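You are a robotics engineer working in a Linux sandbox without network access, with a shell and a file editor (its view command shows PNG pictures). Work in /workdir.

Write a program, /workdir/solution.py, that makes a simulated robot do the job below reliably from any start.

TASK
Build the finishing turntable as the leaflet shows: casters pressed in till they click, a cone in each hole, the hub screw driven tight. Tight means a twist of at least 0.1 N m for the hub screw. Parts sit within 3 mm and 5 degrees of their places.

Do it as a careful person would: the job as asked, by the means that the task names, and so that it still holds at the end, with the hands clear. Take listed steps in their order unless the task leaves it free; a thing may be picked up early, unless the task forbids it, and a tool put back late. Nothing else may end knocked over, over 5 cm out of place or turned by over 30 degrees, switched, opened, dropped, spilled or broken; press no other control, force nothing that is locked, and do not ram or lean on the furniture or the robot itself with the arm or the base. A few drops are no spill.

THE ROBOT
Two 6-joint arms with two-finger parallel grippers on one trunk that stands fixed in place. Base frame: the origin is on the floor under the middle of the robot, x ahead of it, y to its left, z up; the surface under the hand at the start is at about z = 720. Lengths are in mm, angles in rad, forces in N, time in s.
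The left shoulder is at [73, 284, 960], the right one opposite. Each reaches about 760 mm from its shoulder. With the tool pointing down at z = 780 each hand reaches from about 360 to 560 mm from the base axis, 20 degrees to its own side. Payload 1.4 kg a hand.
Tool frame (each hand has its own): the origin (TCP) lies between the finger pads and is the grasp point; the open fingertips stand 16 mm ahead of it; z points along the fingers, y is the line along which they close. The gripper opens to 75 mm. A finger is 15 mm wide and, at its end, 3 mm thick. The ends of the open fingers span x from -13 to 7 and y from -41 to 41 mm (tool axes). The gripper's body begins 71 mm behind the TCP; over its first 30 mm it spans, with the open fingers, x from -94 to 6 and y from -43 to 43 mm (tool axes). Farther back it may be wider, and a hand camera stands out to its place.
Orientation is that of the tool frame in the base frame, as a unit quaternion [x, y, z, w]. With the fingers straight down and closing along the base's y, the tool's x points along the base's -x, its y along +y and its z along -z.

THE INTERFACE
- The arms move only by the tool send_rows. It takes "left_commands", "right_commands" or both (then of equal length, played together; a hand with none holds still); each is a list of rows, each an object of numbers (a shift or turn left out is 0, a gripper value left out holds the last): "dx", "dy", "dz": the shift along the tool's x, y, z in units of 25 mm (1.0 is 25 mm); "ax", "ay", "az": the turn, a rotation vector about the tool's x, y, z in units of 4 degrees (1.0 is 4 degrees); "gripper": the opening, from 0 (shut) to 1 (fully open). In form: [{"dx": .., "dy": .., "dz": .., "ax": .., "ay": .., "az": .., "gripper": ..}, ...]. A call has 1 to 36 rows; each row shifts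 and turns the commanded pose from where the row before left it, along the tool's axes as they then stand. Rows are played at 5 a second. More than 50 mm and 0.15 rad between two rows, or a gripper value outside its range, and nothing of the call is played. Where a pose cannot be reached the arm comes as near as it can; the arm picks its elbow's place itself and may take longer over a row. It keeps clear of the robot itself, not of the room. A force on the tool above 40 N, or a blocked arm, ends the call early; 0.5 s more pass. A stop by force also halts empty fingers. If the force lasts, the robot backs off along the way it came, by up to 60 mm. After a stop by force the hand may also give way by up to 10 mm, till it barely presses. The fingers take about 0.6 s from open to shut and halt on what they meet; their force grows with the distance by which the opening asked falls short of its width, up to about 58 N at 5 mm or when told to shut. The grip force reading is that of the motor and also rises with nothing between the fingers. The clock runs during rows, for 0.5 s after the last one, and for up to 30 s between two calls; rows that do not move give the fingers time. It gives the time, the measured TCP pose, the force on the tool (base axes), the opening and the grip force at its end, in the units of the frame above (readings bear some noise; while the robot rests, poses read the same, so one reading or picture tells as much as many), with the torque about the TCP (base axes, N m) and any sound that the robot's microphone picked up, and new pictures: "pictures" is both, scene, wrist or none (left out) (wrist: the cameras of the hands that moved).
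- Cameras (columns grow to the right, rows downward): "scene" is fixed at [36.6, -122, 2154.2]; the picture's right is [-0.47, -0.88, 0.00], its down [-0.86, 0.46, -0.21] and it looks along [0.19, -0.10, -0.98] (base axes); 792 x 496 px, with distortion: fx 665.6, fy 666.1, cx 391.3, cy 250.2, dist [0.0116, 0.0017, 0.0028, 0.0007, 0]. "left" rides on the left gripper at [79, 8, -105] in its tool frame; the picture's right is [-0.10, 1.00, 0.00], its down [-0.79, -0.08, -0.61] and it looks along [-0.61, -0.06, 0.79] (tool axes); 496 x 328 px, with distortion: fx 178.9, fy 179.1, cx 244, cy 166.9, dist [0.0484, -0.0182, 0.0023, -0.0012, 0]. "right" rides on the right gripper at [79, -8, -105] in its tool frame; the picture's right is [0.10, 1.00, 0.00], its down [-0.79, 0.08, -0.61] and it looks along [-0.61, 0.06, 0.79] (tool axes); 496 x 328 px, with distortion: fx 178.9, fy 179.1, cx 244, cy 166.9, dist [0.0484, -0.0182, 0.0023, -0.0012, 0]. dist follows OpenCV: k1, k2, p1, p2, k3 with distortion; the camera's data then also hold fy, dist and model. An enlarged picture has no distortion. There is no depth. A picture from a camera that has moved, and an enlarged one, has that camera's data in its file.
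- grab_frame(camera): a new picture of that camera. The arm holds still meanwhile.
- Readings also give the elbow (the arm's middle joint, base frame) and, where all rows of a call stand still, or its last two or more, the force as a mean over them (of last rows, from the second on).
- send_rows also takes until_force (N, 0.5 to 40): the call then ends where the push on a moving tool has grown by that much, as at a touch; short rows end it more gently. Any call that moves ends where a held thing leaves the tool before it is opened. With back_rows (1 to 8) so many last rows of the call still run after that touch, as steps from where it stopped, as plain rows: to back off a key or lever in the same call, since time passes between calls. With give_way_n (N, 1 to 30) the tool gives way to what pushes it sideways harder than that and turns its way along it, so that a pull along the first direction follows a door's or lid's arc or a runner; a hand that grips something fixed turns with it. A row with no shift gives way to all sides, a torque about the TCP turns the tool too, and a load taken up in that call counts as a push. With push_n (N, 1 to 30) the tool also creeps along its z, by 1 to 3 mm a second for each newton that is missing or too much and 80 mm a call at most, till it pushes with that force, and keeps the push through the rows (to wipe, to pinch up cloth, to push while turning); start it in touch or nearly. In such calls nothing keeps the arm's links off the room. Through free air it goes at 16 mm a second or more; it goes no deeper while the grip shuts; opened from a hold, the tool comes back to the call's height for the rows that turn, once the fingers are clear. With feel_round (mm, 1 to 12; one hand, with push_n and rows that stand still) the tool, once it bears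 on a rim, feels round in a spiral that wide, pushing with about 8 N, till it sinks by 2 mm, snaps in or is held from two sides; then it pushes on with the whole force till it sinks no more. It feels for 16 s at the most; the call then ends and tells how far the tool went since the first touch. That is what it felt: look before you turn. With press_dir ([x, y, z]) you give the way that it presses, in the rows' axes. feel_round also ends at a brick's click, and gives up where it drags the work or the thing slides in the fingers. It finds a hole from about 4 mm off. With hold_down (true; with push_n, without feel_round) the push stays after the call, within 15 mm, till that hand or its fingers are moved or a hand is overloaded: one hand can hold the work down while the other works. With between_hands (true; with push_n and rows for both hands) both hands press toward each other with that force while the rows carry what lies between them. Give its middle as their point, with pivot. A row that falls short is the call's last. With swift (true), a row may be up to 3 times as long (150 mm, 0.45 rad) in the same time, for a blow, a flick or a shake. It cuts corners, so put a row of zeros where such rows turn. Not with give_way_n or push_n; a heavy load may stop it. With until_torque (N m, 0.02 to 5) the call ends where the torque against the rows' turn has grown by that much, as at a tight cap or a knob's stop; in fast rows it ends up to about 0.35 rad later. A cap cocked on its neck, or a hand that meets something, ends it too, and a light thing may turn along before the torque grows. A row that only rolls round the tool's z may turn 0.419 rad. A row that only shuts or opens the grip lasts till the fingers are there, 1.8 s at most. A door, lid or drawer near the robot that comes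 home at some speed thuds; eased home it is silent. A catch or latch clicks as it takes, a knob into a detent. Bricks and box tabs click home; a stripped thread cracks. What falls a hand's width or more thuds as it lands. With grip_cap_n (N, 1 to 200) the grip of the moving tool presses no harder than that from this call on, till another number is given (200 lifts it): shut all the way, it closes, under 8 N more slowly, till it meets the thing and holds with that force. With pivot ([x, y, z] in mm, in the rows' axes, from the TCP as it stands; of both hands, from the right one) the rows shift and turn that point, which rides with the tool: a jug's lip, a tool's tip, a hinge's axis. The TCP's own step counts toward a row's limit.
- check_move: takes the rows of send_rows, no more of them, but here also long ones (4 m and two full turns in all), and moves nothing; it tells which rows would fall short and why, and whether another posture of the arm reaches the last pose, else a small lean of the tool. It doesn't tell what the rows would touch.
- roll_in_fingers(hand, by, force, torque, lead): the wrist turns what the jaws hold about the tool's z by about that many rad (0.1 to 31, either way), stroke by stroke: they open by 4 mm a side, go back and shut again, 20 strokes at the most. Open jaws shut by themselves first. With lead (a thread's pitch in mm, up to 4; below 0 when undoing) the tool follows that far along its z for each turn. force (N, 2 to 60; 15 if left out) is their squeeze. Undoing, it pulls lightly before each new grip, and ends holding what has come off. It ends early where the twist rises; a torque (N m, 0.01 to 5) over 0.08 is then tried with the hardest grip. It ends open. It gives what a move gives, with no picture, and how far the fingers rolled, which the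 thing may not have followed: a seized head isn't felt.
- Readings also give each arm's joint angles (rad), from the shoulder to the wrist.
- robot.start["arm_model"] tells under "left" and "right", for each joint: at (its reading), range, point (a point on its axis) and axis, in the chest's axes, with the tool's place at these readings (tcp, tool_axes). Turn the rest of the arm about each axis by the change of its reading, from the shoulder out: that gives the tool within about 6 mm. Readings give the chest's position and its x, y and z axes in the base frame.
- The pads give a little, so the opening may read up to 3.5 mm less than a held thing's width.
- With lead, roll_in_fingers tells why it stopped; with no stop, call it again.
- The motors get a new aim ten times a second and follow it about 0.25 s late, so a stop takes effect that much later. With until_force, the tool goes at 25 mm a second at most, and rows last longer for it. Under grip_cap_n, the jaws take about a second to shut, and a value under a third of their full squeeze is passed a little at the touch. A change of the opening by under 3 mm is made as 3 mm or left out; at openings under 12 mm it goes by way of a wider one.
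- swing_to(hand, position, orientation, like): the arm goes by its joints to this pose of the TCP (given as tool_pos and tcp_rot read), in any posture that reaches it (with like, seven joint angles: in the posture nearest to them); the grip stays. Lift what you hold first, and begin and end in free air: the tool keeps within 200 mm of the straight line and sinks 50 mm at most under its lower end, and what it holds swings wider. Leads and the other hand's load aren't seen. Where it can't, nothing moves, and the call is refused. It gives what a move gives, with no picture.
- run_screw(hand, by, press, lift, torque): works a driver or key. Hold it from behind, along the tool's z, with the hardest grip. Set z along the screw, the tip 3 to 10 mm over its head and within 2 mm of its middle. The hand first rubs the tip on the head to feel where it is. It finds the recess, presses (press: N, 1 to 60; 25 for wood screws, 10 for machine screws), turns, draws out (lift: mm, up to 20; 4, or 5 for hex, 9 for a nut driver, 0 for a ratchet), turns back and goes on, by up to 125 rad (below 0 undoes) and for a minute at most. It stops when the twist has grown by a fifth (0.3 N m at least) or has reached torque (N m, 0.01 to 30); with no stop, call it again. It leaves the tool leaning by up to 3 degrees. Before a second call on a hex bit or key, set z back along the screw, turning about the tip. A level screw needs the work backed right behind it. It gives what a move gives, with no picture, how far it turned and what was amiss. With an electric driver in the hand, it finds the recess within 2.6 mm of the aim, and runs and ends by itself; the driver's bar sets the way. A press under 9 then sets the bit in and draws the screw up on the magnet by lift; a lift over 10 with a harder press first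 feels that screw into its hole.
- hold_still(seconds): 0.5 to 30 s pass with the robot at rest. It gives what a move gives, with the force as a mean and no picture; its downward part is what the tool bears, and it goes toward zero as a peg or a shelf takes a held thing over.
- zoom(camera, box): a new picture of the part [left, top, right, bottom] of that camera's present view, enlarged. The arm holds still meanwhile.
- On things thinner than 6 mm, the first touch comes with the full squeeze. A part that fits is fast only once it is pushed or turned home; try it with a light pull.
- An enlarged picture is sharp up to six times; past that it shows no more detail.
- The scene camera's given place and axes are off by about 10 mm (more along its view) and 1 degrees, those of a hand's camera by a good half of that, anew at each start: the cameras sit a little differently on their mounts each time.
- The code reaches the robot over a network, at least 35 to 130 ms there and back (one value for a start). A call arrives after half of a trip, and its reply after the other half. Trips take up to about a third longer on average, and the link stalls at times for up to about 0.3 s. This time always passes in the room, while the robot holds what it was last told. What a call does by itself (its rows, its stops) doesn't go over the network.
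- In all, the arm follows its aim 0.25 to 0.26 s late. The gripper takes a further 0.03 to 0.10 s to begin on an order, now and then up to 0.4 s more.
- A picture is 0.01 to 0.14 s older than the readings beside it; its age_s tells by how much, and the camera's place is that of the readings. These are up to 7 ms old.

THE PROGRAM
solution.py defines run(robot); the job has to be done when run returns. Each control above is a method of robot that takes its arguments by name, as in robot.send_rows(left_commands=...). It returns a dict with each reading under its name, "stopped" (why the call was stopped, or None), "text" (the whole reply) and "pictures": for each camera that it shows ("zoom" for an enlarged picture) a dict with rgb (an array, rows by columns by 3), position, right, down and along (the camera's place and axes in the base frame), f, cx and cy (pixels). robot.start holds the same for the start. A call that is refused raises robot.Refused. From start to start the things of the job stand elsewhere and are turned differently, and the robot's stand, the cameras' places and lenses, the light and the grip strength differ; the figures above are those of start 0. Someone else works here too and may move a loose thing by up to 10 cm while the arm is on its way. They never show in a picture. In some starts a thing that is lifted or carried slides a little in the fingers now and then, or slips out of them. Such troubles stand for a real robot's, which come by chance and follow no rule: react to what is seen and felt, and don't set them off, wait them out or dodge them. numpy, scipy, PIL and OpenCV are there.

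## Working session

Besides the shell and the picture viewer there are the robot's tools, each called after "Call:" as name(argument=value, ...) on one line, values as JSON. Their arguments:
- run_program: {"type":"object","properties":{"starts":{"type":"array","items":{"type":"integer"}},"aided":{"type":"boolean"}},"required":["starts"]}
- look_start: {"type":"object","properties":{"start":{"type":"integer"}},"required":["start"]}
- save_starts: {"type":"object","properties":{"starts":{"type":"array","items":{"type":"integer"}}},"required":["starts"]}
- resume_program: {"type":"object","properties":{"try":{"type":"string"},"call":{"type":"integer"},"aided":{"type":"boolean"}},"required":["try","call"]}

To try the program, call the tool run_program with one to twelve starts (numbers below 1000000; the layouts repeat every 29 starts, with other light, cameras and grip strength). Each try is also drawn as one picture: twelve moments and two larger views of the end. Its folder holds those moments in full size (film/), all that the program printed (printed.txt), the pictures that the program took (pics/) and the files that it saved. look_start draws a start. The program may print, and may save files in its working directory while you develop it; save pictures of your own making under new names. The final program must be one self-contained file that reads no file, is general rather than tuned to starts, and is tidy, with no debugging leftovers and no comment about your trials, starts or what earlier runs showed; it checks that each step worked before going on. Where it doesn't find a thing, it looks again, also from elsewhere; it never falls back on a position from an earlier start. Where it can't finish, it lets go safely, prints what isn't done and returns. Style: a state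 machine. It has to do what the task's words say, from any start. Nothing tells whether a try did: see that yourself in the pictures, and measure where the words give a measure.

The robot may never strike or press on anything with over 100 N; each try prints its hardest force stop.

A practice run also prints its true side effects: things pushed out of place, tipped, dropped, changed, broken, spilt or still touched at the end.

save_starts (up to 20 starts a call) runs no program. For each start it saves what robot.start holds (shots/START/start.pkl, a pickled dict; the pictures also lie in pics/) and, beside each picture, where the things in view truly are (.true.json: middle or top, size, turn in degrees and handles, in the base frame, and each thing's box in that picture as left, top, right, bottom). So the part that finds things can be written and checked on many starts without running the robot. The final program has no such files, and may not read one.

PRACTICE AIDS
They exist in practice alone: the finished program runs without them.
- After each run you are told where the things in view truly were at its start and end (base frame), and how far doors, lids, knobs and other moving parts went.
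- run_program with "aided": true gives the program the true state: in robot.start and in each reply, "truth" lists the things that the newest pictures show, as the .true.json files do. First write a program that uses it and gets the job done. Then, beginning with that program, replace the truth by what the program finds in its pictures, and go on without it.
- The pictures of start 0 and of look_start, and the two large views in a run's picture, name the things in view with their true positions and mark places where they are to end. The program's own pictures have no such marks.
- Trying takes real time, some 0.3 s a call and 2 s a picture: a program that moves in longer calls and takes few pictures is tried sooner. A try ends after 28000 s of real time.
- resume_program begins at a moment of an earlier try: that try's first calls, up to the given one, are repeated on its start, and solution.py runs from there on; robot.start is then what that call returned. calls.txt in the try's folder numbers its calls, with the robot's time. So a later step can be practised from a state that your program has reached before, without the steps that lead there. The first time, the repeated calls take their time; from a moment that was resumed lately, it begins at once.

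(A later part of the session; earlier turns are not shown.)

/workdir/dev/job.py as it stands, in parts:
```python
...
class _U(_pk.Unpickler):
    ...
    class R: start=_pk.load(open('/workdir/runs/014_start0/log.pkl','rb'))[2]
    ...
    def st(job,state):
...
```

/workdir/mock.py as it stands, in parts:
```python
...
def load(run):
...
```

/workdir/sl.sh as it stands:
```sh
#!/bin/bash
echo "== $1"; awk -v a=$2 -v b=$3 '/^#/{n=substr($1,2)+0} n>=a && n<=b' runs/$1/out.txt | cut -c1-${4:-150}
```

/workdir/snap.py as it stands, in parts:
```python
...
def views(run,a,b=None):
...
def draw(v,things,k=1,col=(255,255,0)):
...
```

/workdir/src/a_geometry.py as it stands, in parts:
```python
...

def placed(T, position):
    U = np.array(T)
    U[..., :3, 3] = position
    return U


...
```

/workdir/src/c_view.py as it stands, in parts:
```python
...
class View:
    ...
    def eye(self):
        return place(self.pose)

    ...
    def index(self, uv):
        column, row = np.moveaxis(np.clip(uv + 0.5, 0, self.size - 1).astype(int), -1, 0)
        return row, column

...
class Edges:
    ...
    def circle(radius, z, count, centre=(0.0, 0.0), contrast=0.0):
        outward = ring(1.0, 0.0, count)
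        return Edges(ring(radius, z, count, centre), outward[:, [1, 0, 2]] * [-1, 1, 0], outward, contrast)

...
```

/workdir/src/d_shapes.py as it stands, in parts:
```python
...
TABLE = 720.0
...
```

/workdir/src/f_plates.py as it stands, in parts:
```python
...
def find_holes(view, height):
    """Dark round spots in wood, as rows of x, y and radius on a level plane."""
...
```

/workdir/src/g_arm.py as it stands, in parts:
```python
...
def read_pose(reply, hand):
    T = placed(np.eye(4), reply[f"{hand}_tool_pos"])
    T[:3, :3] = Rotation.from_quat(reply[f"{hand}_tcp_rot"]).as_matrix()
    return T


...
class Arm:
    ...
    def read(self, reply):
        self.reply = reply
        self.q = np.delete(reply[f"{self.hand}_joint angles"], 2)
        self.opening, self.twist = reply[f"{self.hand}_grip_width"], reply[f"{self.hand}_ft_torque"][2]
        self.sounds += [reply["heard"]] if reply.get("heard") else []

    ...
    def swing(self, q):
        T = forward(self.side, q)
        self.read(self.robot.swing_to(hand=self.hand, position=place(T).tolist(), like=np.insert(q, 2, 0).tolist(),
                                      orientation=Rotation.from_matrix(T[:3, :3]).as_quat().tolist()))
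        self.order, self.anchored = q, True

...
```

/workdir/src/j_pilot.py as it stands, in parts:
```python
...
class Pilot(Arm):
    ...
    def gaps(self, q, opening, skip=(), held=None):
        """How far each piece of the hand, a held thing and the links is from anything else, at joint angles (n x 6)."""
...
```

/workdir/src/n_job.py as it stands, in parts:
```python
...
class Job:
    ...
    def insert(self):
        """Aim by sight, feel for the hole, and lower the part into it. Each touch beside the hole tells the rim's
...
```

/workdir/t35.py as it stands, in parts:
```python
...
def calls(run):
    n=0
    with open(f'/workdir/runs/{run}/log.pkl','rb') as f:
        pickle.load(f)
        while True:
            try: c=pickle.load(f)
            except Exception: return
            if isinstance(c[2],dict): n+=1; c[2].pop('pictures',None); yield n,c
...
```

```bash
cd /workdir; ./sl.sh 040_start92 1600 1860 150 | grep -v "pin \|steer" | head -70; echo; ./sl.sh 040_start102 1275 1420 150 | grep -v "pin \|steer" | head -50
```

```text
== 040_start92
#1668 2541s cpu225 DRIVE  0
DRIVE: the right arm was stopped: stopped in row 6 (right hand): the arm was blocked; the commanded pose is now the measured one
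#1670 2544s cpu225 RECOVER  0
#1673 2547s cpu225 SEAT_BIT  0
    plate platter 0.82 sight 1.00 (-0.4 0.7 -2.4 3.5) #1681
    bit 0.62 vs guess (-2.8 2.6 -1.2) miss (-4.0 6.9 27.5) tilt 1.4
    bit 0.64 vs guess (-1.8 2.4 -1.0) miss (-0.5 1.8 2.9) tilt 0.9
    bit 0.67 vs guess (2.1 -1.7 2.6) miss (3.1 -1.1 6.8) tilt 0.9
    bit 0.62 vs guess (0.2 -0.6 -1.0) miss (1.0 3.1 6.8) tilt 0.4
    bit 0.61 vs guess (0.3 -2.4 -0.0) miss (-0.0 0.4 5.5) tilt 1.0
    bit 0.68 vs guess (1.0 2.2 1.3) miss (-10.8 -9.4 -4.7) tilt 3.1
    bit 0.67 vs guess (-2.6 2.8 -1.2) miss (0.4 3.0 5.0) tilt 0.3
    bit 0.63 vs guess (-0.3 -2.2 -0.6) miss (2.1 -0.3 6.5) tilt 0.2
    bit 0.65 vs guess (1.0 0.9 1.4) miss (2.8 2.4 7.9) tilt 0.6
    bit 0.68 vs guess (1.3 -0.0 0.2) miss (1.4 -0.6 -1.1) tilt 0.6
    bit 0.60 vs guess (-1.5 -1.3 -1.2) miss (0.6 1.8 6.1) tilt 0.2
    bit 0.56 vs guess (1.9 0.1 -0.5) miss (-2.3 0.8 -1.1) tilt 0.5
    bit 0.64 vs guess (-0.5 -0.1 1.0) miss (4.1 2.8 11.4) tilt 1.2
    bit 0.61 vs guess (-2.8 1.8 -1.7) miss (-0.1 4.9 7.4) tilt 0.5
    bit 0.64 vs guess (2.3 -2.5 0.6) miss (4.5 0.3 9.0) tilt 0.8
    bit 0.62 vs guess (-0.8 1.2 -1.3) miss (1.6 3.7 7.0) tilt 0.4
    bit 0.65 vs guess (-0.5 0.0 -0.2) miss (2.4 2.0 7.2) tilt 0.3
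    bit 0.59 vs guess (1.7 0.3 2.4) miss (-2.9 -3.9 -0.6) tilt 1.1
    bit 0.63 vs guess (-0.9 -0.3 -1.2) miss (1.9 2.1 5.7) tilt 0.5
    bit 0.67 vs guess (1.7 0.2 1.2) miss (-9.3 -9.4 -2.4) tilt 2.7
    bit 0.60 vs guess (-2.5 1.1 -0.9) miss (1.5 2.7 2.6) tilt 0.4
    bit 0.61 vs guess (-0.2 0.5 0.6) miss (-1.6 -1.0 -1.7) tilt 1.1
#1859 2921s cpu242 DRIVE  0
STOPPED age 79
END t 2921 calls 1859 cpu 242 mem 281
END wall 79 min
END painting cone (602 34 782)t0 (481 50 782)t0 (490 119 782)t0 (537 8 782)t0 (555 146 782)t0 (611 104 782)t0
END ball caster (609 63 743)t0 (566 16 743)t0 (484 90 743)t0 (527 138 743)t0 (589 124 743)t0 (503 29 743)t0
END bronze sleeve (546 77 764)t0
END hub washer (546 77 788)t0
END hub screw 
END turntable platter (546 77 769)t0
END turntable base (546 77 753)t0
END []

== 040_start102
#1280 1973s cpu222 CHOOSE  0
#1280 1973s cpu222 REVIEW  0
    plate platter 0.75 sight 0.97 (-0.1 1.4 0.4 0.6) #1283
    plate platter 0.70 sight 0.98 (-0.0 0.8 0.1 -0.4) #1285
    seat True 0.7 mm 0.6 deg 0.72 (0.9 1.0) (503 113 782) T(506 110 782)t0
    seat True 1.0 mm 3.5 deg 0.65 (0.7 1.0) (444 152 782) T(447 148 782)t0
    seat True 1.8 mm 1.9 deg 0.68 (0.5 1.0) (382 120 782) T(385 116 782)t0
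    seat True 0.2 mm 0.6 deg 0.69 (0.7 1.0) (378 50 782) T(381 47 782)t0
    seat True 1.0 mm 3.1 deg 0.67 (1.0 1.0) (437 12 782) T(440 8 782)t0
    seat True 1.7 mm 3.4 deg 0.63 (1.0 1.0) (499 43 782) T(502 40 782)t0
#1285 1996s cpu223 CHOOSE  0
#1285 1996s cpu223 FETCH_DRIVER  0
    grip 41.8
#1293 2017s cpu224 SEAT_BIT  0
    plate platter 0.80 sight 1.00 (-0.1 -0.9 1.5 -0.1) #1299
    bit 0.60 vs guess (2.6 5.0 4.2) miss (-0.1 5.3 25.0) tilt 0.6
    bit 0.54 vs guess (-1.8 0.1 -3.1) miss (1.3 0.4 5.0) tilt 0.7
    bit 0.53 vs guess (0.8 1.7 1.3) miss (-0.7 -0.8 -1.9) tilt 1.1
#1322 2091s cpu229 DRIVE  0
DRIVE: the right arm was stopped: stopped in row 6 (right hand): the arm was blocked; the commanded pose is now the measured one
#1324 2094s cpu229 RECOVER  0
#1327 2097s cpu229 SEAT_BIT  0
    plate platter 0.81 sight 1.00 (-0.3 -3.1 -0.9 -0.5) #1334
    bit 0.61 vs guess (4.4 -3.5 -0.7) miss (6.9 -4.6 26.4) tilt 0.7
    bit 0.56 vs guess (2.1 -1.1 1.3) miss (2.2 1.0 7.8) tilt 1.2
    bit 0.57 vs guess (-1.4 1.8 -1.6) miss (-0.8 0.1 -2.5) tilt 1.5
#1350 2162s cpu231 DRIVE  0
#1356 2170s cpu231 SEAT_BIT  0
    plate platter 0.29 sight 0.98 (29.5 9.2 -9.4 -0.3) #1363
    plate platter 0.82 sight 1.00 (-29.9 21.8 -10.4 1.4) #1367
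    plate platter 0.32 sight 1.00 (29.6 17.1 -1.2 -0.3) #1367
    plate platter 0.16 sight 1.00 (-9.7 -6.6 17.6 0.5) #1367
    plate platter 0.21 sight 1.00 (-17.0 -81.2 -131.0 1.9) #1367
    plate platter 0.24 sight 1.00 (10.7 8.6 33.4 1.5) #1367
#1367 2210s cpu233 SEAT_BIT  0
    plate platter 0.79 sight 0.99 (0.0 -3.0 -1.2 -1.8) #1374
    bit 0.63 vs guess (3.4 7.3 3.4) miss (-1.0 8.5 25.5) tilt 3.0
    bit 0.57 vs guess (-3.6 1.1 -3.7) miss (0.6 1.9 4.0) tilt 0.5
    bit 0.55 vs guess (2.8 -0.9 1.5) miss (2.1 1.7 0.5) tilt 0.5
    bit 0.68 vs guess (0.6 1.0 0.4) miss (0.3 0.6 3.4) tilt 0.3
    bit 0.57 vs guess (-0.6 0.6 0.9) miss (-0.9 -0.4 -1.3) tilt 0.8
    bit 0.52 vs guess (0.3 -0.8 -0.4) miss (1.2 -0.4 2.6) tilt 0.2
    bit 0.53 vs guess (-0.1 0.7 -1.1) miss (-0.3 -1.1 -1.3) tilt 0.8
    bit 0.55 vs guess (-0.1 -0.2 -0.1) miss (2.5 0.2 6.6) tilt 0.3
    bit 0.54 vs guess (-0.0 0.9 1.0) miss (-0.7 -1.8 -0.5) tilt 0.7
    bit 0.54 vs guess (-1.0 -0.5 -1.4) miss (3.7 0.8 7.0) tilt 0.7
    bit 0.58 vs guess (1.4 0.5 1.4) miss (2.2 -0.2 0.1) tilt 0.3
    bit 0.51 vs guess (-0.7 0.2 -1.0) miss (1.8 0.3 4.7) tilt 1.2
    bit 0.64 vs guess (0.2 -0.5 1.4) miss (-0.6 -1.0 -0.6) tilt 0.3
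```

```bash
cd /workdir; awk '/^#/{n=substr($1,2)+0} n>=1540 && n<=1668' runs/040_start92/out.txt | grep -v "pin \|steer" | cut -c1-130 | head -60; python t48.py 040_start92 1666 1671 right; python t48.py 040_start92 1666 1671 left | tail -0; python t48.py 040_start102 1320 1325 right; python t48.py 040_start102 1349 1357 right; cat t48.py
```

```text
#1565 2326s cpu214 CHECK screw 1
    plate platter 0.85 sight 0.95 (-0.0 -0.7 -0.1 0.1) #1568
    plate platter 0.76 sight 0.88 (0.2 0.0 0.2 -0.9) #1572
    seat True 0.5 mm 1.4 deg 0.65  (544 80 793) 
#1573 2338s cpu215 CHOOSE  0
#1573 2338s cpu215 FETCH_DRIVER  0
    grip 41.9
#1586 2364s cpu216 SEAT_BIT  0
    plate platter 0.76 sight 1.00 (-0.1 0.2 0.0 3.1) #1593
    bit 0.68 vs guess (4.5 2.3 -1.3) miss (2.2 6.0 27.2) tilt 1.3
    bit 0.57 vs guess (0.7 -0.3 -1.5) miss (4.1 2.7 4.4) tilt 1.0
    bit 0.60 vs guess (1.1 0.3 1.1) miss (0.1 -0.2 3.2) tilt 0.4
    bit 0.58 vs guess (-0.5 1.1 0.5) miss (-1.2 -0.8 -1.0) tilt 1.7
    bit 0.55 vs guess (0.4 -3.1 -2.7) miss (1.4 -2.8 1.8) tilt 0.8
    bit 0.61 vs guess (-2.4 1.8 0.7) miss (-1.0 2.9 9.9) tilt 1.6
    bit 0.66 vs guess (0.7 0.4 -0.1) miss (4.6 1.1 9.7) tilt 1.1
    bit 0.62 vs guess (0.6 0.3 1.1) miss (1.8 0.6 8.2) tilt 0.1
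    bit 0.55 vs guess (1.4 0.2 0.9) miss (-0.3 -0.9 -2.1) tilt 0.3
#1668 2541s cpu225 DRIVE  0
DRIVE: the right arm was stopped: stopped in row 6 (right hand): the arm was blocked; the commanded pose is now the measured one
1666 send 0 [ 545.8   74.  1007.9] F [ 1.1  2.1 -0.4] tq [0.09, -0.17, -0.02] [0.641, 0.688, 1.061, 0.419, 1.517, 0.005]
1667 send 0 [ 545.9   74.  1007.8] F [ 1.2  1.6 -0.4] tq [0.11, -0.15, 0.03] [0.641, 0.688, 1.063, 0.419, 1.517, 0.005]
1669 swin 0 [ 546.    74.5 1009.1] F [ 0.8  0.5 -3. ] tq [0.0, 0.01, -0.01] [0.642, 0.686, 1.061, 0.415, 1.518, 0.005]
1670 send 6 [ 546.1   74.4 1005.6] F [ 0.3 -0.2 -0.8] tq [0.02, -0.09, 0.01] [0.641, 0.691, 1.063, 0.417, 1.517, 0.003]
1671 send 0 [ 546.1   74.4 1005.9] F [-0.1  0.2 -0.8] tq [0.11, -0.13, 0.03] [0.641, 0.691, 1.063, 0.415, 1.517, 0.003]
1320 send 0 [447.3  73.3 985.2] F [ 0.9  1.1 -0.9] tq [0.12, -0.09, 0.0] [0.787, 0.297, 1.939, -0.319, 1.634, -0.024]
1321 send 0 [447.3  73.3 985.1] F [ 0.9  0.6 -1.5] tq [0.14, -0.07, -0.01] [0.787, 0.298, 1.939, -0.319, 1.632, -0.024]
1323 swin 0 [447.5  73.7 986.4] F [ 1.2  0.7 -3.2] tq [0.0, 0.04, -0.05] [0.789, 0.297, 1.939, -0.321, 1.632, -0.023]
1324 send 6 [446.3  74.3 984.7] F [ 0.7  0.3 -1.3] tq [0.11, -0.16, 0.02] [0.791, 0.298, 1.939, -0.319, 1.632, -0.024]
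1325 send 0 [446.4  74.4 984.9] F [ 0.1  1.2 -1. ] tq [0.14, -0.14, -0.02] [0.791, 0.298, 1.939, -0.319, 1.632, -0.024]
1349 send 0 [447.   73.7 985.7] F [ 0.8  1.  -1.4] tq [0.25, -0.22, -0.01] [0.614, 0.363, 1.834, -0.22, 0.983, -0.271]
1351 swin 0 [447.6  73.6 987.2] F [ 0.2  0.1 -3.9] tq [0.1, 0.03, 0.0] [0.613, 0.363, 1.834, -0.222, 0.983, -0.271]
1352 send 6 [446.8  72.8 982.7] F [1.3 2.2 6.1] tq [0.3, -0.18, -0.15] [0.614, 0.367, 1.834, -0.211, 0.988, -0.271]
1353 send 4 [462.5  62.1 982.4] F [ 0.1 -0.2  4.2] tq [0.52, -0.43, -0.46] [0.6, 0.365, 1.834, -0.216, 1.056, -0.274]
1354 send 4 [462.1  62.4 982.4] F [-0.1  0.2  5.8] tq [0.07, -0.23, -0.7] [0.6, 0.365, 1.834, -0.216, 1.056, -0.267]
1355 swin 0 [464.4  61.7 986.3] F [-1.7 -0.8 -1.8] tq [-0.18, 0.21, -0.2] [0.597, 0.361, 1.834, -0.227, 1.059, -0.26]
1356 send 8 [ 463.4   60.6 1010.4] F [ 0.  -0.7 -4.5] tq [-0.03, -0.03, 0.03] [0.597, 0.325, 1.784, -0.143, 1.059, -0.265]
1357 send 0 [ 463.7   61.  1012.1] F [-0.1 -0.5 -5. ] tq [0.02, 0.0, -0.01] [0.597, 0.323, 1.782, -0.141, 1.059, -0.265]
from t35 import *
run,a,b,h=sys.argv[1],int(sys.argv[2]),int(sys.argv[3]),sys.argv[4]
for n,c in calls(run):
    if a<=n<=b and c[0]!='zoom':
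        r=c[2]; print(n,c[0][:4],len(c[1].get(h+'_commands',[])),np.array(r[h+'_tool_pos']),'F',np.array(r[h+'_contact_force']),'tq',r[h+'_ft_torque'],np.round(np.delete(r[h+'_joint angles'],2),3).tolist())Exception ignored on flushing sys.stdout:
BrokenPipeError: [Errno 32] Broken pipe
```

```bash
cd /workdir; cat t35.py | head -20; cat > t98.py <<'EOF'
from t35 import *
import glob,re
from scipy.spatial.transform import Rotation as R
for d in sorted(glob.glob('runs/03[567]_start*')+glob.glob('runs/040_start*')):
    try: L=[l for l in open(d+'/out.txt') if l.startswith('#')]
    except: continue
    ns=[(int(a.split()[0][1:]),int(b.split()[0][1:]),b.split()[3]) for a,b in zip(L,L[1:]) if a.split()[3]=='DRIVE']
    if not ns: continue
    C=dict(calls(d[5:]))
    for a,b,nx in ns:
        c=C[a+2]; h=[k for k in c[1] if k.endswith('commands')]
        if not h: continue
        h=h[0][:-9]; r0,r=C[a+1][2],c[2]; Rm=R.from_quat(r0[h+'_tcp_rot']).as_matrix()
        rows=c[1][h+'_commands']; s=np.array([[x.get(k,0) for k in ('dx','dy','dz','ax','ay','az')] for x in rows]).sum(0)
        print(d[5:].replace('_start',':'),h[0],'pitch %.0f'%np.degrees(np.arccos(-Rm[2,2])),'cmd %.0f mm %.1f deg'%(25*np.linalg.norm(s[:3]),4*np.linalg.norm(s[3:])),np.round(r0[h+'_tool_pos']),'J',np.round(np.delete(r0[h+'_joint angles'],2)[2:5],2),'moved',np.round(np.array(C[b-2][2][h+'_tool_pos'])-r0[h+'_tool_pos']),'BLOCK' if r['stopped'] else '',b-a,nx[:6])
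EOF
python t98.py
```

```text
import pickle,sys,re,numpy as np
np.set_printoptions(precision=1,suppress=True,linewidth=200)
def calls(run):
    n=0
    with open(f'/workdir/runs/{run}/log.pkl','rb') as f:
        pickle.load(f)
        while True:
            try: c=pickle.load(f)
            except Exception: return
            if isinstance(c[2],dict): n+=1; c[2].pop('pictures',None); yield n,c
if __name__=='__main__':
  for spec in sys.argv[1:]:
    run,a,b,name=spec.split(':'); run=open('batch').read().strip()+'_start'+run if '_' not in run else run; a,b=int(a),int(b)
    text=open(f'runs/{run}/out.txt').read(); pecks={int(n):float(d) for d,n in re.findall(r'peck depth (\S+) #(\d+)',text) if a<=int(n)<=b}
    C=dict(calls(run)); print(run); rows=[]
    for n,d in pecks.items():
        m=next(k for k in range(n+1,n+40) if C[k][0]=='zoom'); hand=C[n][1]; hand='left' if 'left_commands' in hand else 'right'
        p=np.array(C[n][1].get('x',C[n][2][hand+'_tool_pos'])); T=[t for t in C[m][2]['truth'] if name in t['name']]
        t=min(T,key=lambda t:np.linalg.norm(np.array(t['centre'])-p)); B=[t for t in C[m][2]['truth'] if ('platter' if name in('cone','washer','screw') else 'base') in t['name']]
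        print('  #%d d%.1f'%(n,d),t['centre'],'t',t['tilt'],B and (B[0]['centre'],B[0]['yaw']),'F',np.array(C[n][2][hand+'_contact_force']))
035:29 r pitch 45 cmd 51 mm 11.9 deg [ 311. -279. 1000.] J [2.3 0.8 1.1] moved [ -2.  -1. -10.]  30 RETURN
035:35 r pitch 58 cmd 98 mm 19.4 deg [ 443. -147. 1008.] J [2.1 0.1 1.6] moved [ -2.   2. -11.]  21 RETURN
035:39 r pitch 57 cmd 104 mm 19.7 deg [ 491.  -63. 1010.] J [1.8 0.2 1.5] moved [ -2.   1. -11.]  21 RETURN
035:40 r pitch 58 cmd 124 mm 21.4 deg [ 512.  107. 1020.] J [1.1 0.4 1.6] moved [ -3.   2. -13.]  18 RETURN
035:42 r pitch 55 cmd 110 mm 19.7 deg [ 462.   84. 1007.] J [1.4 0.3 1.6] moved [ -2.   1. -11.]  22 RETURN
035:50 r pitch 59 cmd 106 mm 20.1 deg [ 480.  -71. 1012.] J [1.9 0.1 1.6] moved [ -2.   2. -12.]  22 RETURN
035:51 r pitch 60 cmd 134 mm 23.0 deg [ 522.  129. 1026.] J [1.  0.4 1.6] moved [ -2.   2. -13.]  17 RETURN
035:54 r pitch 57 cmd 94 mm 19.3 deg [ 427. -242. 1012.] J [2.2 0.2 1.6] moved [ -1.   1. -10.]  21 RETURN
036:58 r pitch 46 cmd 51 mm 11.8 deg [ 313. -279. 1006.] J [2.2 0.8 1.1] moved [ 0. -2. -9.]  24 RETURN
036:61 r pitch 57 cmd 119 mm 20.9 deg [ 536.   41. 1008.] J [1.3 0.3 1.6] moved [ -2.   1. -12.]  21 RETURN
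036:66 r pitch 52 cmd 111 mm 18.8 deg [507. 128. 998.] J [0.9 0.5 1.6] moved [-1. -1. -5.]  5 RECOVE
036:66 r pitch 54 cmd 107 mm 18.3 deg [504. 129. 998.] J [0.8 0.6 1.2] moved [-1. -1. -9.]  12 RETURN
036:69 r pitch 60 cmd 129 mm 22.5 deg [ 507.  108. 1021.] J [1.2 0.3 1.6] moved [ -3.   2. -14.]  20 RETURN
036:70 r pitch 57 cmd 97 mm 19.2 deg [ 444. -122. 1008.] J [2.1 0.2 1.6] moved [ -1.   2. -12.]  24 RETURN
036:71 r pitch 55 cmd 107 mm 19.3 deg [ 459.   89. 1011.] J [1.4 0.3 1.6] moved [ -2.   0. -11.]  22 RETURN
036:73 r pitch 53 cmd 103 mm 18.7 deg [453.  74. 999.] J [1.5 0.3 1.6] moved [ -2.   0. -10.]  20 RETURN
036:77 r pitch 52 cmd 98 mm 17.8 deg [ 574. -162.  995.] J [1.5 0.3 1.6] moved [ -1.   1. -11.]  22 RETURN
036:79 r pitch 57 cmd 104 mm 19.7 deg [ 486.  -76. 1011.] J [1.9 0.2 1.5] moved [ -1.   1. -11.]  19 RETURN
037:1016 r pitch 55 cmd 93 mm 18.2 deg [444. -97. 998.] J [2.  0.2 1.5] moved [ -1.   1. -10.]  22 RETURN
037:1019 r pitch 59 cmd 112 mm 20.9 deg [ 536. -124. 1017.] J [1.8 0.2 1.6] moved [ -2.   3. -13.]  23 RETURN
037:1020 r pitch 56 cmd 116 mm 20.4 deg [ 497.   97. 1008.] J [1.2 0.3 1.6] moved [ -2.   2. -12.]  23 RETURN
037:1029 r pitch 58 cmd 111 mm 20.8 deg [ 443.   33. 1010.] J [1.8 0.1 1.6] moved [ -3.   1. -11.]  18 RETURN
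037:1031 r pitch 59 cmd 120 mm 21.5 deg [ 452.  112. 1020.] J [1.4 0.2 1.5] moved [ -3.   0. -13.]  24 RETURN
037:1032 r pitch 53 cmd 84 mm 16.8 deg [ 446. -306.  994.] J [2.2 0.2 1.6] moved [ -2.   2. -10.]  21 RETURN
037:1033 r pitch 58 cmd 110 mm 20.5 deg [ 507.  -47. 1013.] J [1.7 0.2 1.5] moved [ -2.   0. -12.]  21 RETURN
037:1038 r pitch 57 cmd 96 mm 19.0 deg [ 426. -114. 1006.] J [2.1 0.2 1.5] moved [ -2.   1. -10.]  21 RETURN
037:1039 r pitch 59 cmd 115 mm 21.6 deg [ 488.  -32. 1022.] J [1.8 0.1 1.6] moved [ -2.   1. -13.]  22 RETURN
037:1041 r pitch 56 cmd 117 mm 20.6 deg [ 492.   93. 1007.] J [1.3 0.3 1.6] moved [ -2.   1. -13.]  26 RETURN
037:1043 r pitch 60 cmd 111 mm 21.5 deg [ 463.  -66. 1019.] J [1.9 0.1 1.6] moved [ -4.   0. -13.]  18 RETURNTraceback (most recent call last):
  File "/workdir/t98.py", line 15, in <module>
    print(d[5:].replace('_start',':'),h[0],'pitch %.0f'%np.degrees(np.arccos(-Rm[2,2])),'cmd %.0f mm %.1f deg'%(25*np.linalg.norm(s[:3]),4*np.linalg.norm(s[3:])),np.round(r0[h+'_tool_pos']),'J',np.round(np.delete(r0[h+'_joint angles'],2)[2:5],2),'moved',np.round(np.array(C[b-2][2][h+'_tool_pos'])-r0[h+'_tool_pos']),'BLOCK' if r['stopped'] else '',b-a,nx[:6])
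                                                                                                                                                                                                                                                                                ~~~~~~~~~^^^^^^^^^^^^^^^
KeyError: 'right_tool_pos'
```

```bash
cd /workdir; sed -i "s/np.round(np.array(C\[b-2\]\[2\]\[h+'_tool_pos'\])-r0\[h+'_tool_pos'\])/np.round(np.array(r[h+'_tool_pos'])-r0[h+'_tool_pos'],1)/" t98.py; python t98.py | grep "^036:66\|^040\|^035:51\|^036:69\|^037:1031"; python - <<'EOF'
import sys; sys.argv=['x']
exec(open('/workdir/t35.py').read().split("if __name__")[0])
for run,ns in (('040_start92',[1670]),('036_start66',None)):
    for n,c in calls(run):
        if c[2].get('stopped') and 'blocked' in c[2]['stopped']:
            print(run,n,c[0],c[2]['text'][:600].replace('\n',' | '))
            for h in ('left','right'):
                for r in c[1].get(h+'_commands',[]): print({k:round(v,2) for k,v in r.items()})
EOF
```

```text
035:51 r pitch 60 cmd 134 mm 23.0 deg [ 522.  129. 1026.] J [1.  0.4 1.6] moved [-2.3  0.4 -7.4]  17 RETURN
036:66 r pitch 52 cmd 111 mm 18.8 deg [507. 128. 998.] J [0.9 0.5 1.6] moved [-1.2 -1.2 -4.1]  5 RECOVE
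036:66 r pitch 54 cmd 107 mm 18.3 deg [504. 129. 998.] J [0.8 0.6 1.2] moved [-0.4 -1.  -4.5]  12 RETURN
036:69 r pitch 60 cmd 129 mm 22.5 deg [ 507.  108. 1021.] J [1.2 0.3 1.6] moved [-2.5  0.4 -6.3]  20 RETURN
037:1031 r pitch 59 cmd 120 mm 21.5 deg [ 452.  112. 1020.] J [1.4 0.2 1.5] moved [-1.7 -0.5 -5.6]  24 RETURN
040:102 r pitch 70 cmd 125 mm 22.3 deg [448.  74. 986.] J [ 1.9 -0.3  1.6] moved [-1.2  0.6 -1.7] BLOCK 2 RECOVE
040:102 r pitch 71 cmd 112 mm 21.1 deg [448.  74. 987.] J [ 1.8 -0.2  1. ] moved [-0.8 -0.8 -4.5]  6 SEAT_B
040:102 r pitch 69 cmd 111 mm 20.9 deg [469.  61. 988.] J [ 1.7 -0.1  1. ] moved [-0.7 -1.1 -4.2]  5 SEAT_B
040:92 r pitch 56 cmd 121 mm 20.9 deg [ 546.   74. 1009.] J [1.1 0.4 1.5] moved [ 0.1 -0.1 -3.5] BLOCK 2 RECOVE
040:99 r pitch 58 cmd 98 mm 19.5 deg [ 439. -121. 1009.] J [2.1 0.1 1.7] moved [-1.5 -0.1 -4. ]  21 RETURN
040_start92 1670 send_rows time_s: 2544.3 | left_tool_pos: [523.4, 155.0, 887.9] | left_tcp_rot: [0.602, 0.647, -0.311, 0.349] | left_contact_force: [0.5, 0.8, -0.3] | left_ft_torque: [0.0, 0.02, 0.01] | left_grip_width: 19.5 | left_grasp_force: 0.0 | left_joint angles: [0.073, 0.716, 0.0, 1.374, 0.813, 0.62, -1.302] | left_elbow: [253.1, 286.0, 1159.0] | right_tool_pos: [546.1, 74.4, 1005.6] | right_tcp_rot: [-0.289, 0.836, 0.171, 0.435] | right_contact_force: [0.3, -0.2, -0.8] | right_ft_torque: [0.02, -0.09, 0.01] | right_grip_width: 41.9 | right_grasp_force: 52.0 | right_joint angles: [0.641, 0.691, 0.0, 1.063, 0.417, 1.517, 0.003] | right_elbow: 
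{'ax': 0.02, 'ay': 0.5, 'az': 0.02, 'dx': 0.47, 'dy': -0.02, 'dz': 0.1}
{'ax': 0.04, 'ay': 1.3, 'az': 0.05, 'dx': 1.21, 'dy': -0.04, 'dz': 0.25}
{'ax': 0.05, 'ay': 1.61, 'az': 0.06, 'dx': 1.46, 'dy': -0.04, 'dz': 0.32}
{'ax': 0.03, 'ay': 1.3, 'az': 0.04, 'dx': 1.15, 'dy': -0.03, 'dz': 0.29}
{'ax': 0.01, 'ay': 0.5, 'az': 0.02, 'dx': 0.43, 'dy': -0.01, 'dz': 0.13}
{'ax': 0.0, 'ay': 0.0, 'az': 0.0, 'dx': 0.0, 'dy': 0.0, 'dz': 0.0}
036_start66 1011 send_rows time_s: 1635.9 | left_tool_pos: [468.4, 203.4, 882.3] | left_tcp_rot: [0.574, 0.678, -0.299, 0.349] | left_contact_force: [0.0, -0.6, -0.1] | left_mean force: [-2.88, -0.3, 0.38] | left_ft_torque: [0.0, 0.04, -0.01] | left_grip_width: 19.5 | left_grasp_force: 0.1 | left_joint angles: [-0.031, 0.51, 0.0, 1.723, 0.735, 0.628, -1.349] | left_elbow: [208.8, 305.0, 1191.2] | right_tool_pos: [507.0, 127.4, 993.6] | right_tcp_rot: [-0.327, 0.837, 0.173, 0.404] | right_contact_force: [1.3, 0.3, 0.1] | right_mean force: [1.8, 1.65, 4.23] | right_ft_torque: [0.04, -0.12, -0.04] | right_grip_width: 41.9 | right_grasp_force: 60.0 | right_
{'ax': 0.0, 'ay': 0.0, 'az': -0.0, 'dx': 0.01, 'dy': -0.0, 'dz': 0.01}
{'ax': 0.0, 'ay': 0.0, 'az': 0.0, 'dx': 0.0, 'dy': -0.0, 'dz': 0.0}
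{'ax': 0.0, 'ay': 0.0, 'az': 0.0, 'dx': 0.0, 'dy': -0.0, 'dz': 0.0}
{'ax': 0.0, 'ay': 0.0, 'az': 0.0, 'dx': 0.0, 'dy': -0.0, 'dz': 0.0}
```

```bash
cd /workdir; cat > t99.py <<'EOF'
from t35 import *
import glob
from scipy.spatial.transform import Rotation as R
out=[]
def P(r,h):
    T=np.eye(4); T[:3,3]=r[h+'_tool_pos']; T[:3,:3]=R.from_quat(r[h+'_tcp_rot']).as_matrix(); return T
for d in sorted(glob.glob('runs/03[567]_start*')+glob.glob('runs/040_start*')):
    cmd={}; last=None
    for n,c in calls(d[5:]):
        r=c[2]
        if c[0]=='swing_to':
            T=np.eye(4); T[:3,3]=c[1]['position']; T[:3,:3]=R.from_quat(c[1]['orientation']).as_matrix(); cmd[c[1]['hand']]=T
        elif c[0]=='send_rows':
            for h in ('left','right'):
                rows=c[1].get(h+'_commands')
                if rows and h in cmd:
                    T0=T=cmd[h]
                    for x in rows:
                        S=np.eye(4); S[:3,3]=[25*x.get(k,0) for k in ('dx','dy','dz')]; S[:3,:3]=R.from_rotvec([np.radians(4*x.get(k,0)) for k in ('ax','ay','az')]).as_matrix(); T=T@S
                    M,M0=P(r,h),P(last,h); st=r.get('stopped') or ''
                    out.append((d[5:].replace('_start',':'),n,len(rows),np.linalg.norm(T[:3,3]-T0[:3,3]),np.linalg.norm(M[:3,3]-M0[:3,3]),np.linalg.norm(T[:3,3]-M[:3,3]),np.degrees(R.from_matrix(T[:3,:3]@M[:3,:3].T).magnitude()),np.degrees(R.from_matrix(M0[:3,:3]@M[:3,:3].T).magnitude()),st[15:18]+('B' if 'blocked' in st else 'o' if st else '')))
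                    cmd[h]=M if st else T
        if 'right_tool_pos' in r: last=r
f=lambda o:print('%s #%d rows %d cmd %.1f moved %.1f gap %.0f %.1fdeg turned %.2f %s'%o)
for o in out:
    if o[-1].endswith('B'): f(o)
print()
ok=[o for o in out if not o[-1] and o[5]>100]
for o in sorted([o for o in ok if o[3]>50],key=lambda o:o[4])[:8]: f(o)
print()
for o in sorted([o for o in ok if o[3]<50],key=lambda o:o[4]-o[5]/100)[:8]: f(o)
pickle.dump(out,open('gaps.pkl','wb'))
EOF
time python t99.py
```

```text
035:36 #795 rows 6 cmd 52.7 moved 20.5 gap 54 5.8deg turned 1.14 6 (B
035:36 #865 rows 6 cmd 51.9 moved 21.9 gap 50 5.7deg turned 1.22 6 (B
035:36 #908 rows 6 cmd 25.3 moved 16.1 gap 51 5.2deg turned 1.96 6 (B
035:36 #938 rows 7 cmd 86.1 moved 21.7 gap 60 7.0deg turned 2.06 7 (B
035:36 #944 rows 6 cmd 54.5 moved 19.9 gap 60 6.6deg turned 1.81 6 (B
035:36 #950 rows 6 cmd 55.5 moved 20.8 gap 57 6.3deg turned 1.71 6 (B
035:36 #956 rows 6 cmd 54.7 moved 19.0 gap 57 6.5deg turned 1.80 6 (B
035:40 #1149 rows 7 cmd 25.0 moved 6.3 gap 66 9.9deg turned 1.52 7 (B
035:51 #718 rows 3 cmd 10.4 moved 6.9 gap 59 9.7deg turned 1.45 3 (B
035:51 #830 rows 7 cmd 35.0 moved 7.8 gap 68 10.2deg turned 0.72 7 (B
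035:51 #863 rows 7 cmd 27.6 moved 4.5 gap 67 10.0deg turned 0.96 7 (B
036:66 #1011 rows 4 cmd 0.3 moved 1.8 gap 73 12.9deg turned 0.41 4 (B
036:69 #1084 rows 7 cmd 25.4 moved 1.5 gap 64 9.0deg turned 0.28 7 (B
040:102 #1324 rows 6 cmd 125.0 moved 2.2 gap 86 15.4deg turned 0.43 6 (B
040:92 #1670 rows 6 cmd 120.6 moved 3.5 gap 81 14.6deg turned 0.42 6 (B


037:1042 #233 rows 4 cmd 25.8 moved 1.2 gap 110 15.6deg turned 0.41 
036:78 #103 rows 4 cmd 33.2 moved 1.9 gap 110 15.2deg turned 0.39 
040:107 #292 rows 4 cmd 35.0 moved 2.3 gap 121 17.4deg turned 0.48 
036:66 #107 rows 4 cmd 22.5 moved 2.2 gap 101 13.7deg turned 0.24 
037:1033 #158 rows 4 cmd 25.9 moved 2.4 gap 118 17.0deg turned 0.38 
035:48 #97 rows 4 cmd 31.6 moved 2.4 gap 111 15.5deg turned 0.34 
040:114 #109 rows 4 cmd 23.5 moved 2.5 gap 106 14.3deg turned 0.32 
037:1033 #198 rows 4 cmd 25.8 moved 2.6 gap 114 16.4deg turned 0.32 
real	0m15.486s
user	0m14.023s
sys	0m1.375s
```

```bash
cd /workdir; sed -i "s/,st\[15:18\]+/,'F%.1f '%np.linalg.norm(r[h+'_contact_force'])+st[15:18]+/" t99.py; python - <<'EOF'
import re
s=open('/workdir/t99.py').read(); s=s[:s.index("f=lambda o")]+"pickle.dump(out,open('gaps.pkl','wb'))"; open('/workdir/t99.py','w').write(s)
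EOF
python t99.py; python - <<'EOF'
import pickle,numpy as np,cv2
out=pickle.load(open('/workdir/gaps.pkl','rb'))
ok=[(o[5],float(o[-1].split()[0][1:]),o) for o in out if o[-1].endswith(' ') and o[5]>45]
for lo in range(45,135,10):
    s=sorted([x for x in ok if lo<=x[0]<lo+10],key=lambda x:x[1])
    print(lo,len(s),[f"{x[1]}" for x in s[:6]],'median',s and s[len(s)//2][1], s and s[0][2][:3])
import sys; sys.path.insert(0,'/workdir')
for o in out:
    if o[0]=='036:66' and 1006<=o[1]<=1012 or o[0]=='040:99' and o[5]>60 and o[1]>1280 or o[0]=='040:102' and 1350<o[1]<1356: print('%s #%d rows %d cmd %.1f moved %.1f gap %.0f %.1fdeg turned %.2f %s'%o)
EOF
```

```text
45 472 ['1.2', '2.2', '2.8', '2.8', '3.0', '3.1'] median 5.0 ('036:69', 872, 11)
55 319 ['0.5', '1.0', '1.1', '1.9', '2.9', '3.3'] median 6.0 ('036:69', 889, 11)
65 286 ['2.9', '3.6', '3.6', '3.7', '3.7', '3.7'] median 5.1 ('035:39', 831, 4)
75 187 ['3.6', '3.7', '3.8', '4.0', '4.0', '4.0'] median 5.8 ('037:1020', 875, 4)
85 48 ['3.8', '3.9', '4.0', '4.2', '4.3', '4.4'] median 16.1 ('035:51', 925, 4)
95 10 ['16.3', '17.4', '17.9', '18.1', '18.8', '19.5'] median 19.5 ('037:1039', 100, 4)
105 15 ['17.5', '18.0', '18.5', '18.8', '18.9', '19.1'] median 19.8 ('036:78', 103, 4)
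115 2 ['17.9', '20.5'] median 20.5 ('040:107', 292, 4)
125 0 [] median [] []
036:66 #1008 rows 6 cmd 110.7 moved 4.4 gap 72 12.6deg turned 0.68 F7.7 
036:66 #1009 rows 4 cmd 0.3 moved 1.3 gap 71 12.5deg turned 0.16 F7.2 
036:66 #1010 rows 4 cmd 0.3 moved 0.6 gap 71 12.5deg turned 0.17 F5.1 
036:66 #1011 rows 4 cmd 0.3 moved 1.8 gap 73 12.9deg turned 0.41 F1.3 4 (B
036:66 #1012 rows 2 cmd 0.0 moved 0.0 gap 7 0.9deg turned 0.00 F1.2 
040:102 #1352 rows 6 cmd 111.2 moved 4.6 gap 73 14.1deg turned 0.89 F6.6 
040:102 #1353 rows 4 cmd 0.3 moved 19.0 gap 77 14.9deg turned 4.59 F4.2 
040:102 #1354 rows 4 cmd 0.3 moved 0.5 gap 78 14.7deg turned 0.41 F5.8 
040:99 #1295 rows 6 cmd 97.7 moved 4.3 gap 66 13.2deg turned 0.87 F4.7 
040:99 #1296 rows 4 cmd 0.3 moved 1.0 gap 65 13.1deg turned 0.10 F5.0 
040:99 #1297 rows 4 cmd 0.3 moved 0.5 gap 65 13.1deg turned 0.00 F4.0 
040:99 #1298 rows 4 cmd 0.3 moved 0.5 gap 65 13.1deg turned 0.06 F4.6 
040:99 #1299 rows 4 cmd 0.3 moved 0.7 gap 65 13.0deg turned 0.16 F4.6 
040:99 #1300 rows 4 cmd 0.3 moved 0.5 gap 65 13.0deg turned 0.00 F4.4 
040:99 #1301 rows 4 cmd 0.3 moved 0.4 gap 65 13.0deg turned 0.00 F3.7 
040:99 #1302 rows 4 cmd 0.3 moved 0.8 gap 65 13.0deg turned 0.11 F4.5 
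040:99 #1303 rows 4 cmd 0.3 moved 0.4 gap 65 13.0deg turned 0.00 F4.7 
040:99 #1304 rows 4 cmd 0.3 moved 0.3 gap 66 13.0deg turned 0.00 F5.0 
040:99 #1305 rows 4 cmd 0.3 moved 0.4 gap 65 12.8deg turned 0.16 F4.2 
040:99 #1306 rows 4 cmd 0.3 moved 0.4 gap 65 12.8deg turned 0.00 F4.8 
040:99 #1307 rows 4 cmd 0.3 moved 0.6 gap 66 12.8deg turned 0.00 F5.7 
040:99 #1308 rows 4 cmd 0.3 moved 0.4 gap 65 12.8deg turned 0.00 F5.8 
040:99 #1309 rows 4 cmd 0.3 moved 1.0 gap 65 12.7deg turned 0.16 F5.1 
040:99 #1310 rows 4 cmd 0.3 moved 0.1 gap 65 12.7deg turned 0.00 F5.3 
040:99 #1311 rows 4 cmd 0.3 moved 0.2 gap 65 12.7deg turned 0.60 F5.6 
040:99 #1312 rows 4 cmd 0.3 moved 0.8 gap 66 12.7deg turned 0.38 F6.7 
```

```bash
cd /workdir; sed -n 1,66p src/f_plates.py; cat > t100.py <<'EOF'
exec(open('snap.py').read())
ims=[]
for s,a in ((88,455),(105,681),(95,535),(114,483),(92,543)):
    vs=[v for v in views(f'040_start{s}',a,a+22) if v.tag=='EXAMINE'][:6]
    pickle.dump(vs,open(f'/tmp/pl{s}.pkl','wb')) if 0 else None
    for v in vs:
        v.tag=str(s); im=draw(v,[])
        h=find_holes(v,TABLE+25)
        for p in h[0] if isinstance(h,tuple) else []: cv2.circle(im,tuple(np.rint(p[:2]).astype(int)),9,(0,0,255),2)
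        ims.append(cv2.resize(im,(326,216),interpolation=cv2.INTER_AREA))
    while len(ims)%6: ims.append(ims[0]*0)
cv2.imwrite('view/a.png',np.vstack([np.hstack(ims[i:i+6]) for i in range(0,len(ims),6)]))
EOF
python t100.py; for s in 88 105 95 114; do grep "END turntable" runs/040_start$s/out.txt | tr '\n' ' '; echo; done
```

```text
# ---------------------------------------------------------------- finding the wooden plates

def find_holes(view, height):
    """Dark round spots in wood, as rows of x, y and radius on a level plane."""
    red = view.smooth[..., 0]
    size = int(np.clip(26 * view.scale(view.at_height(view.size / 2, height)), 25, 121)) | 1
    around = cv2.morphologyEx(red, cv2.MORPH_CLOSE, np.ones((size, size), np.uint8))
    dark = ((red < 0.66 * around) & (around > 50) & (view.clear > 0)).astype(np.uint8)
    holes = []
    for contour in cv2.findContours(dark, cv2.RETR_LIST, cv2.CHAIN_APPROX_NONE)[0]:
        if not 8 <= len(contour) <= 4 * size:
            continue
        rim = view.at_height(contour[:, 0], height)[:, :2]
        middle = (rim.min(0) + rim.max(0)) / 2
        radii = length(rim - middle)
        radius = radii.mean() + 0.5 / view.scale(np.r_[middle, height])
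        if 2.5 < radius < 11.5 and radii.std() < 0.22 * radius:
            holes.append(np.r_[middle, radius])
    return np.array(holes).reshape(-1, 3)


def match_holes(plate, holes, least):
    """Ways to lay a plate's hole pattern on found holes: (pattern indices, found holes, heading, middle)."""
    found = holes[abs(holes[:, 2] / plate.hole_radius - 1) < 0.3]
    if not least <= len(found) <= 40:
        return []
    spots, pattern = found[:, 0] + 1j * found[:, 1], plate.holes[:, 0] + 1j * plate.holes[:, 1]
    i, j = np.triu_indices(len(spots), 1)
    a, b = np.nonzero(~np.eye(len(pattern), dtype=bool))
    factor = (spots[j] - spots[i])[:, None] / (pattern[b] - pattern[a])
    middle = spots[i][:, None] - factor * pattern[a]
    fits = abs(abs(factor) - 1) < 0.14
    factor, middle = factor[fits], middle[fits]
    gaps = abs((middle[:, None] + factor[:, None] * pattern)[..., None] - spots)
    near = gaps.min(2) < 7.0
    matches = []
    for k in np.argsort(-(near * (1 - gaps.min(2) / 30)).sum(1)):
        if near[k].sum() < least or len(matches) == 3:
            break
        if all(abs(middle[k] - other[3]) > 20 for other in matches):
            matches.append((np.nonzero(near[k])[0], found[gaps[k].argmin(1)[near[k]]], np.angle(factor[k]), middle[k]))
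    return matches


def find_plate(plate, view, holes, height, spread=(4.0, 15.0)):
    """The best fit of a plate whose underside is at about the given height, or None."""
    best, least = None, 0.7 if plate in (CASTER_TRAY, CONE_TRAY) else 0.55
    prior = spread_matrix((spread[0], spread[0], 60), (100, 100, spread[1]))
    for indices, found, heading, middle in match_holes(plate, holes, 4):
        pixels = view.project(np.c_[found[:, :2], np.full(len(found), height + plate.thickness)])
        level = T = leaning([middle.real, middle.imag, height], np.degrees(heading), 0)
        points = np.array([plate.hole(index) for index in indices])
        for _ in range(4):
            gap = (pixels - view.project(carry(T, points))).ravel()
            J = np.array([(view.project(carry(nudged(T, 1e-4 * e), points)) - pixels).ravel() + gap
                          for e in np.eye(6)]).T / 1e-4
            T = nudged(T, np.linalg.solve(J.T @ J + prior, J.T @ gap + prior @ step_between(T, level)))
        square = len(plate.half) == 2 and plate.half[0] == plate.half[1]
        for angle in (0, 60, 120) if square else (0,):
            start = T @ turn(2, np.radians(angle))
            fit = fit_pose(plate, start, [view], prior, (2.5, 1.5, 1.0), level @ turn(2, np.radians(angle)))
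            if fit.in_sight > 0.45 and fit.support > least and (best is None or fit.support > best.support):
                best = fit
    return best


END turntable platter (476 -23 770)t24 END turntable base (438 -97 753)t0 
END turntable platter (513 11 774)t27 END turntable base (503 -54 753)t0 
END turntable platter (488 121 796)t27 END turntable base (495 137 753)t0 
END turntable platter (465 7 796)t25 END turntable base (473 9 753)t0 
```

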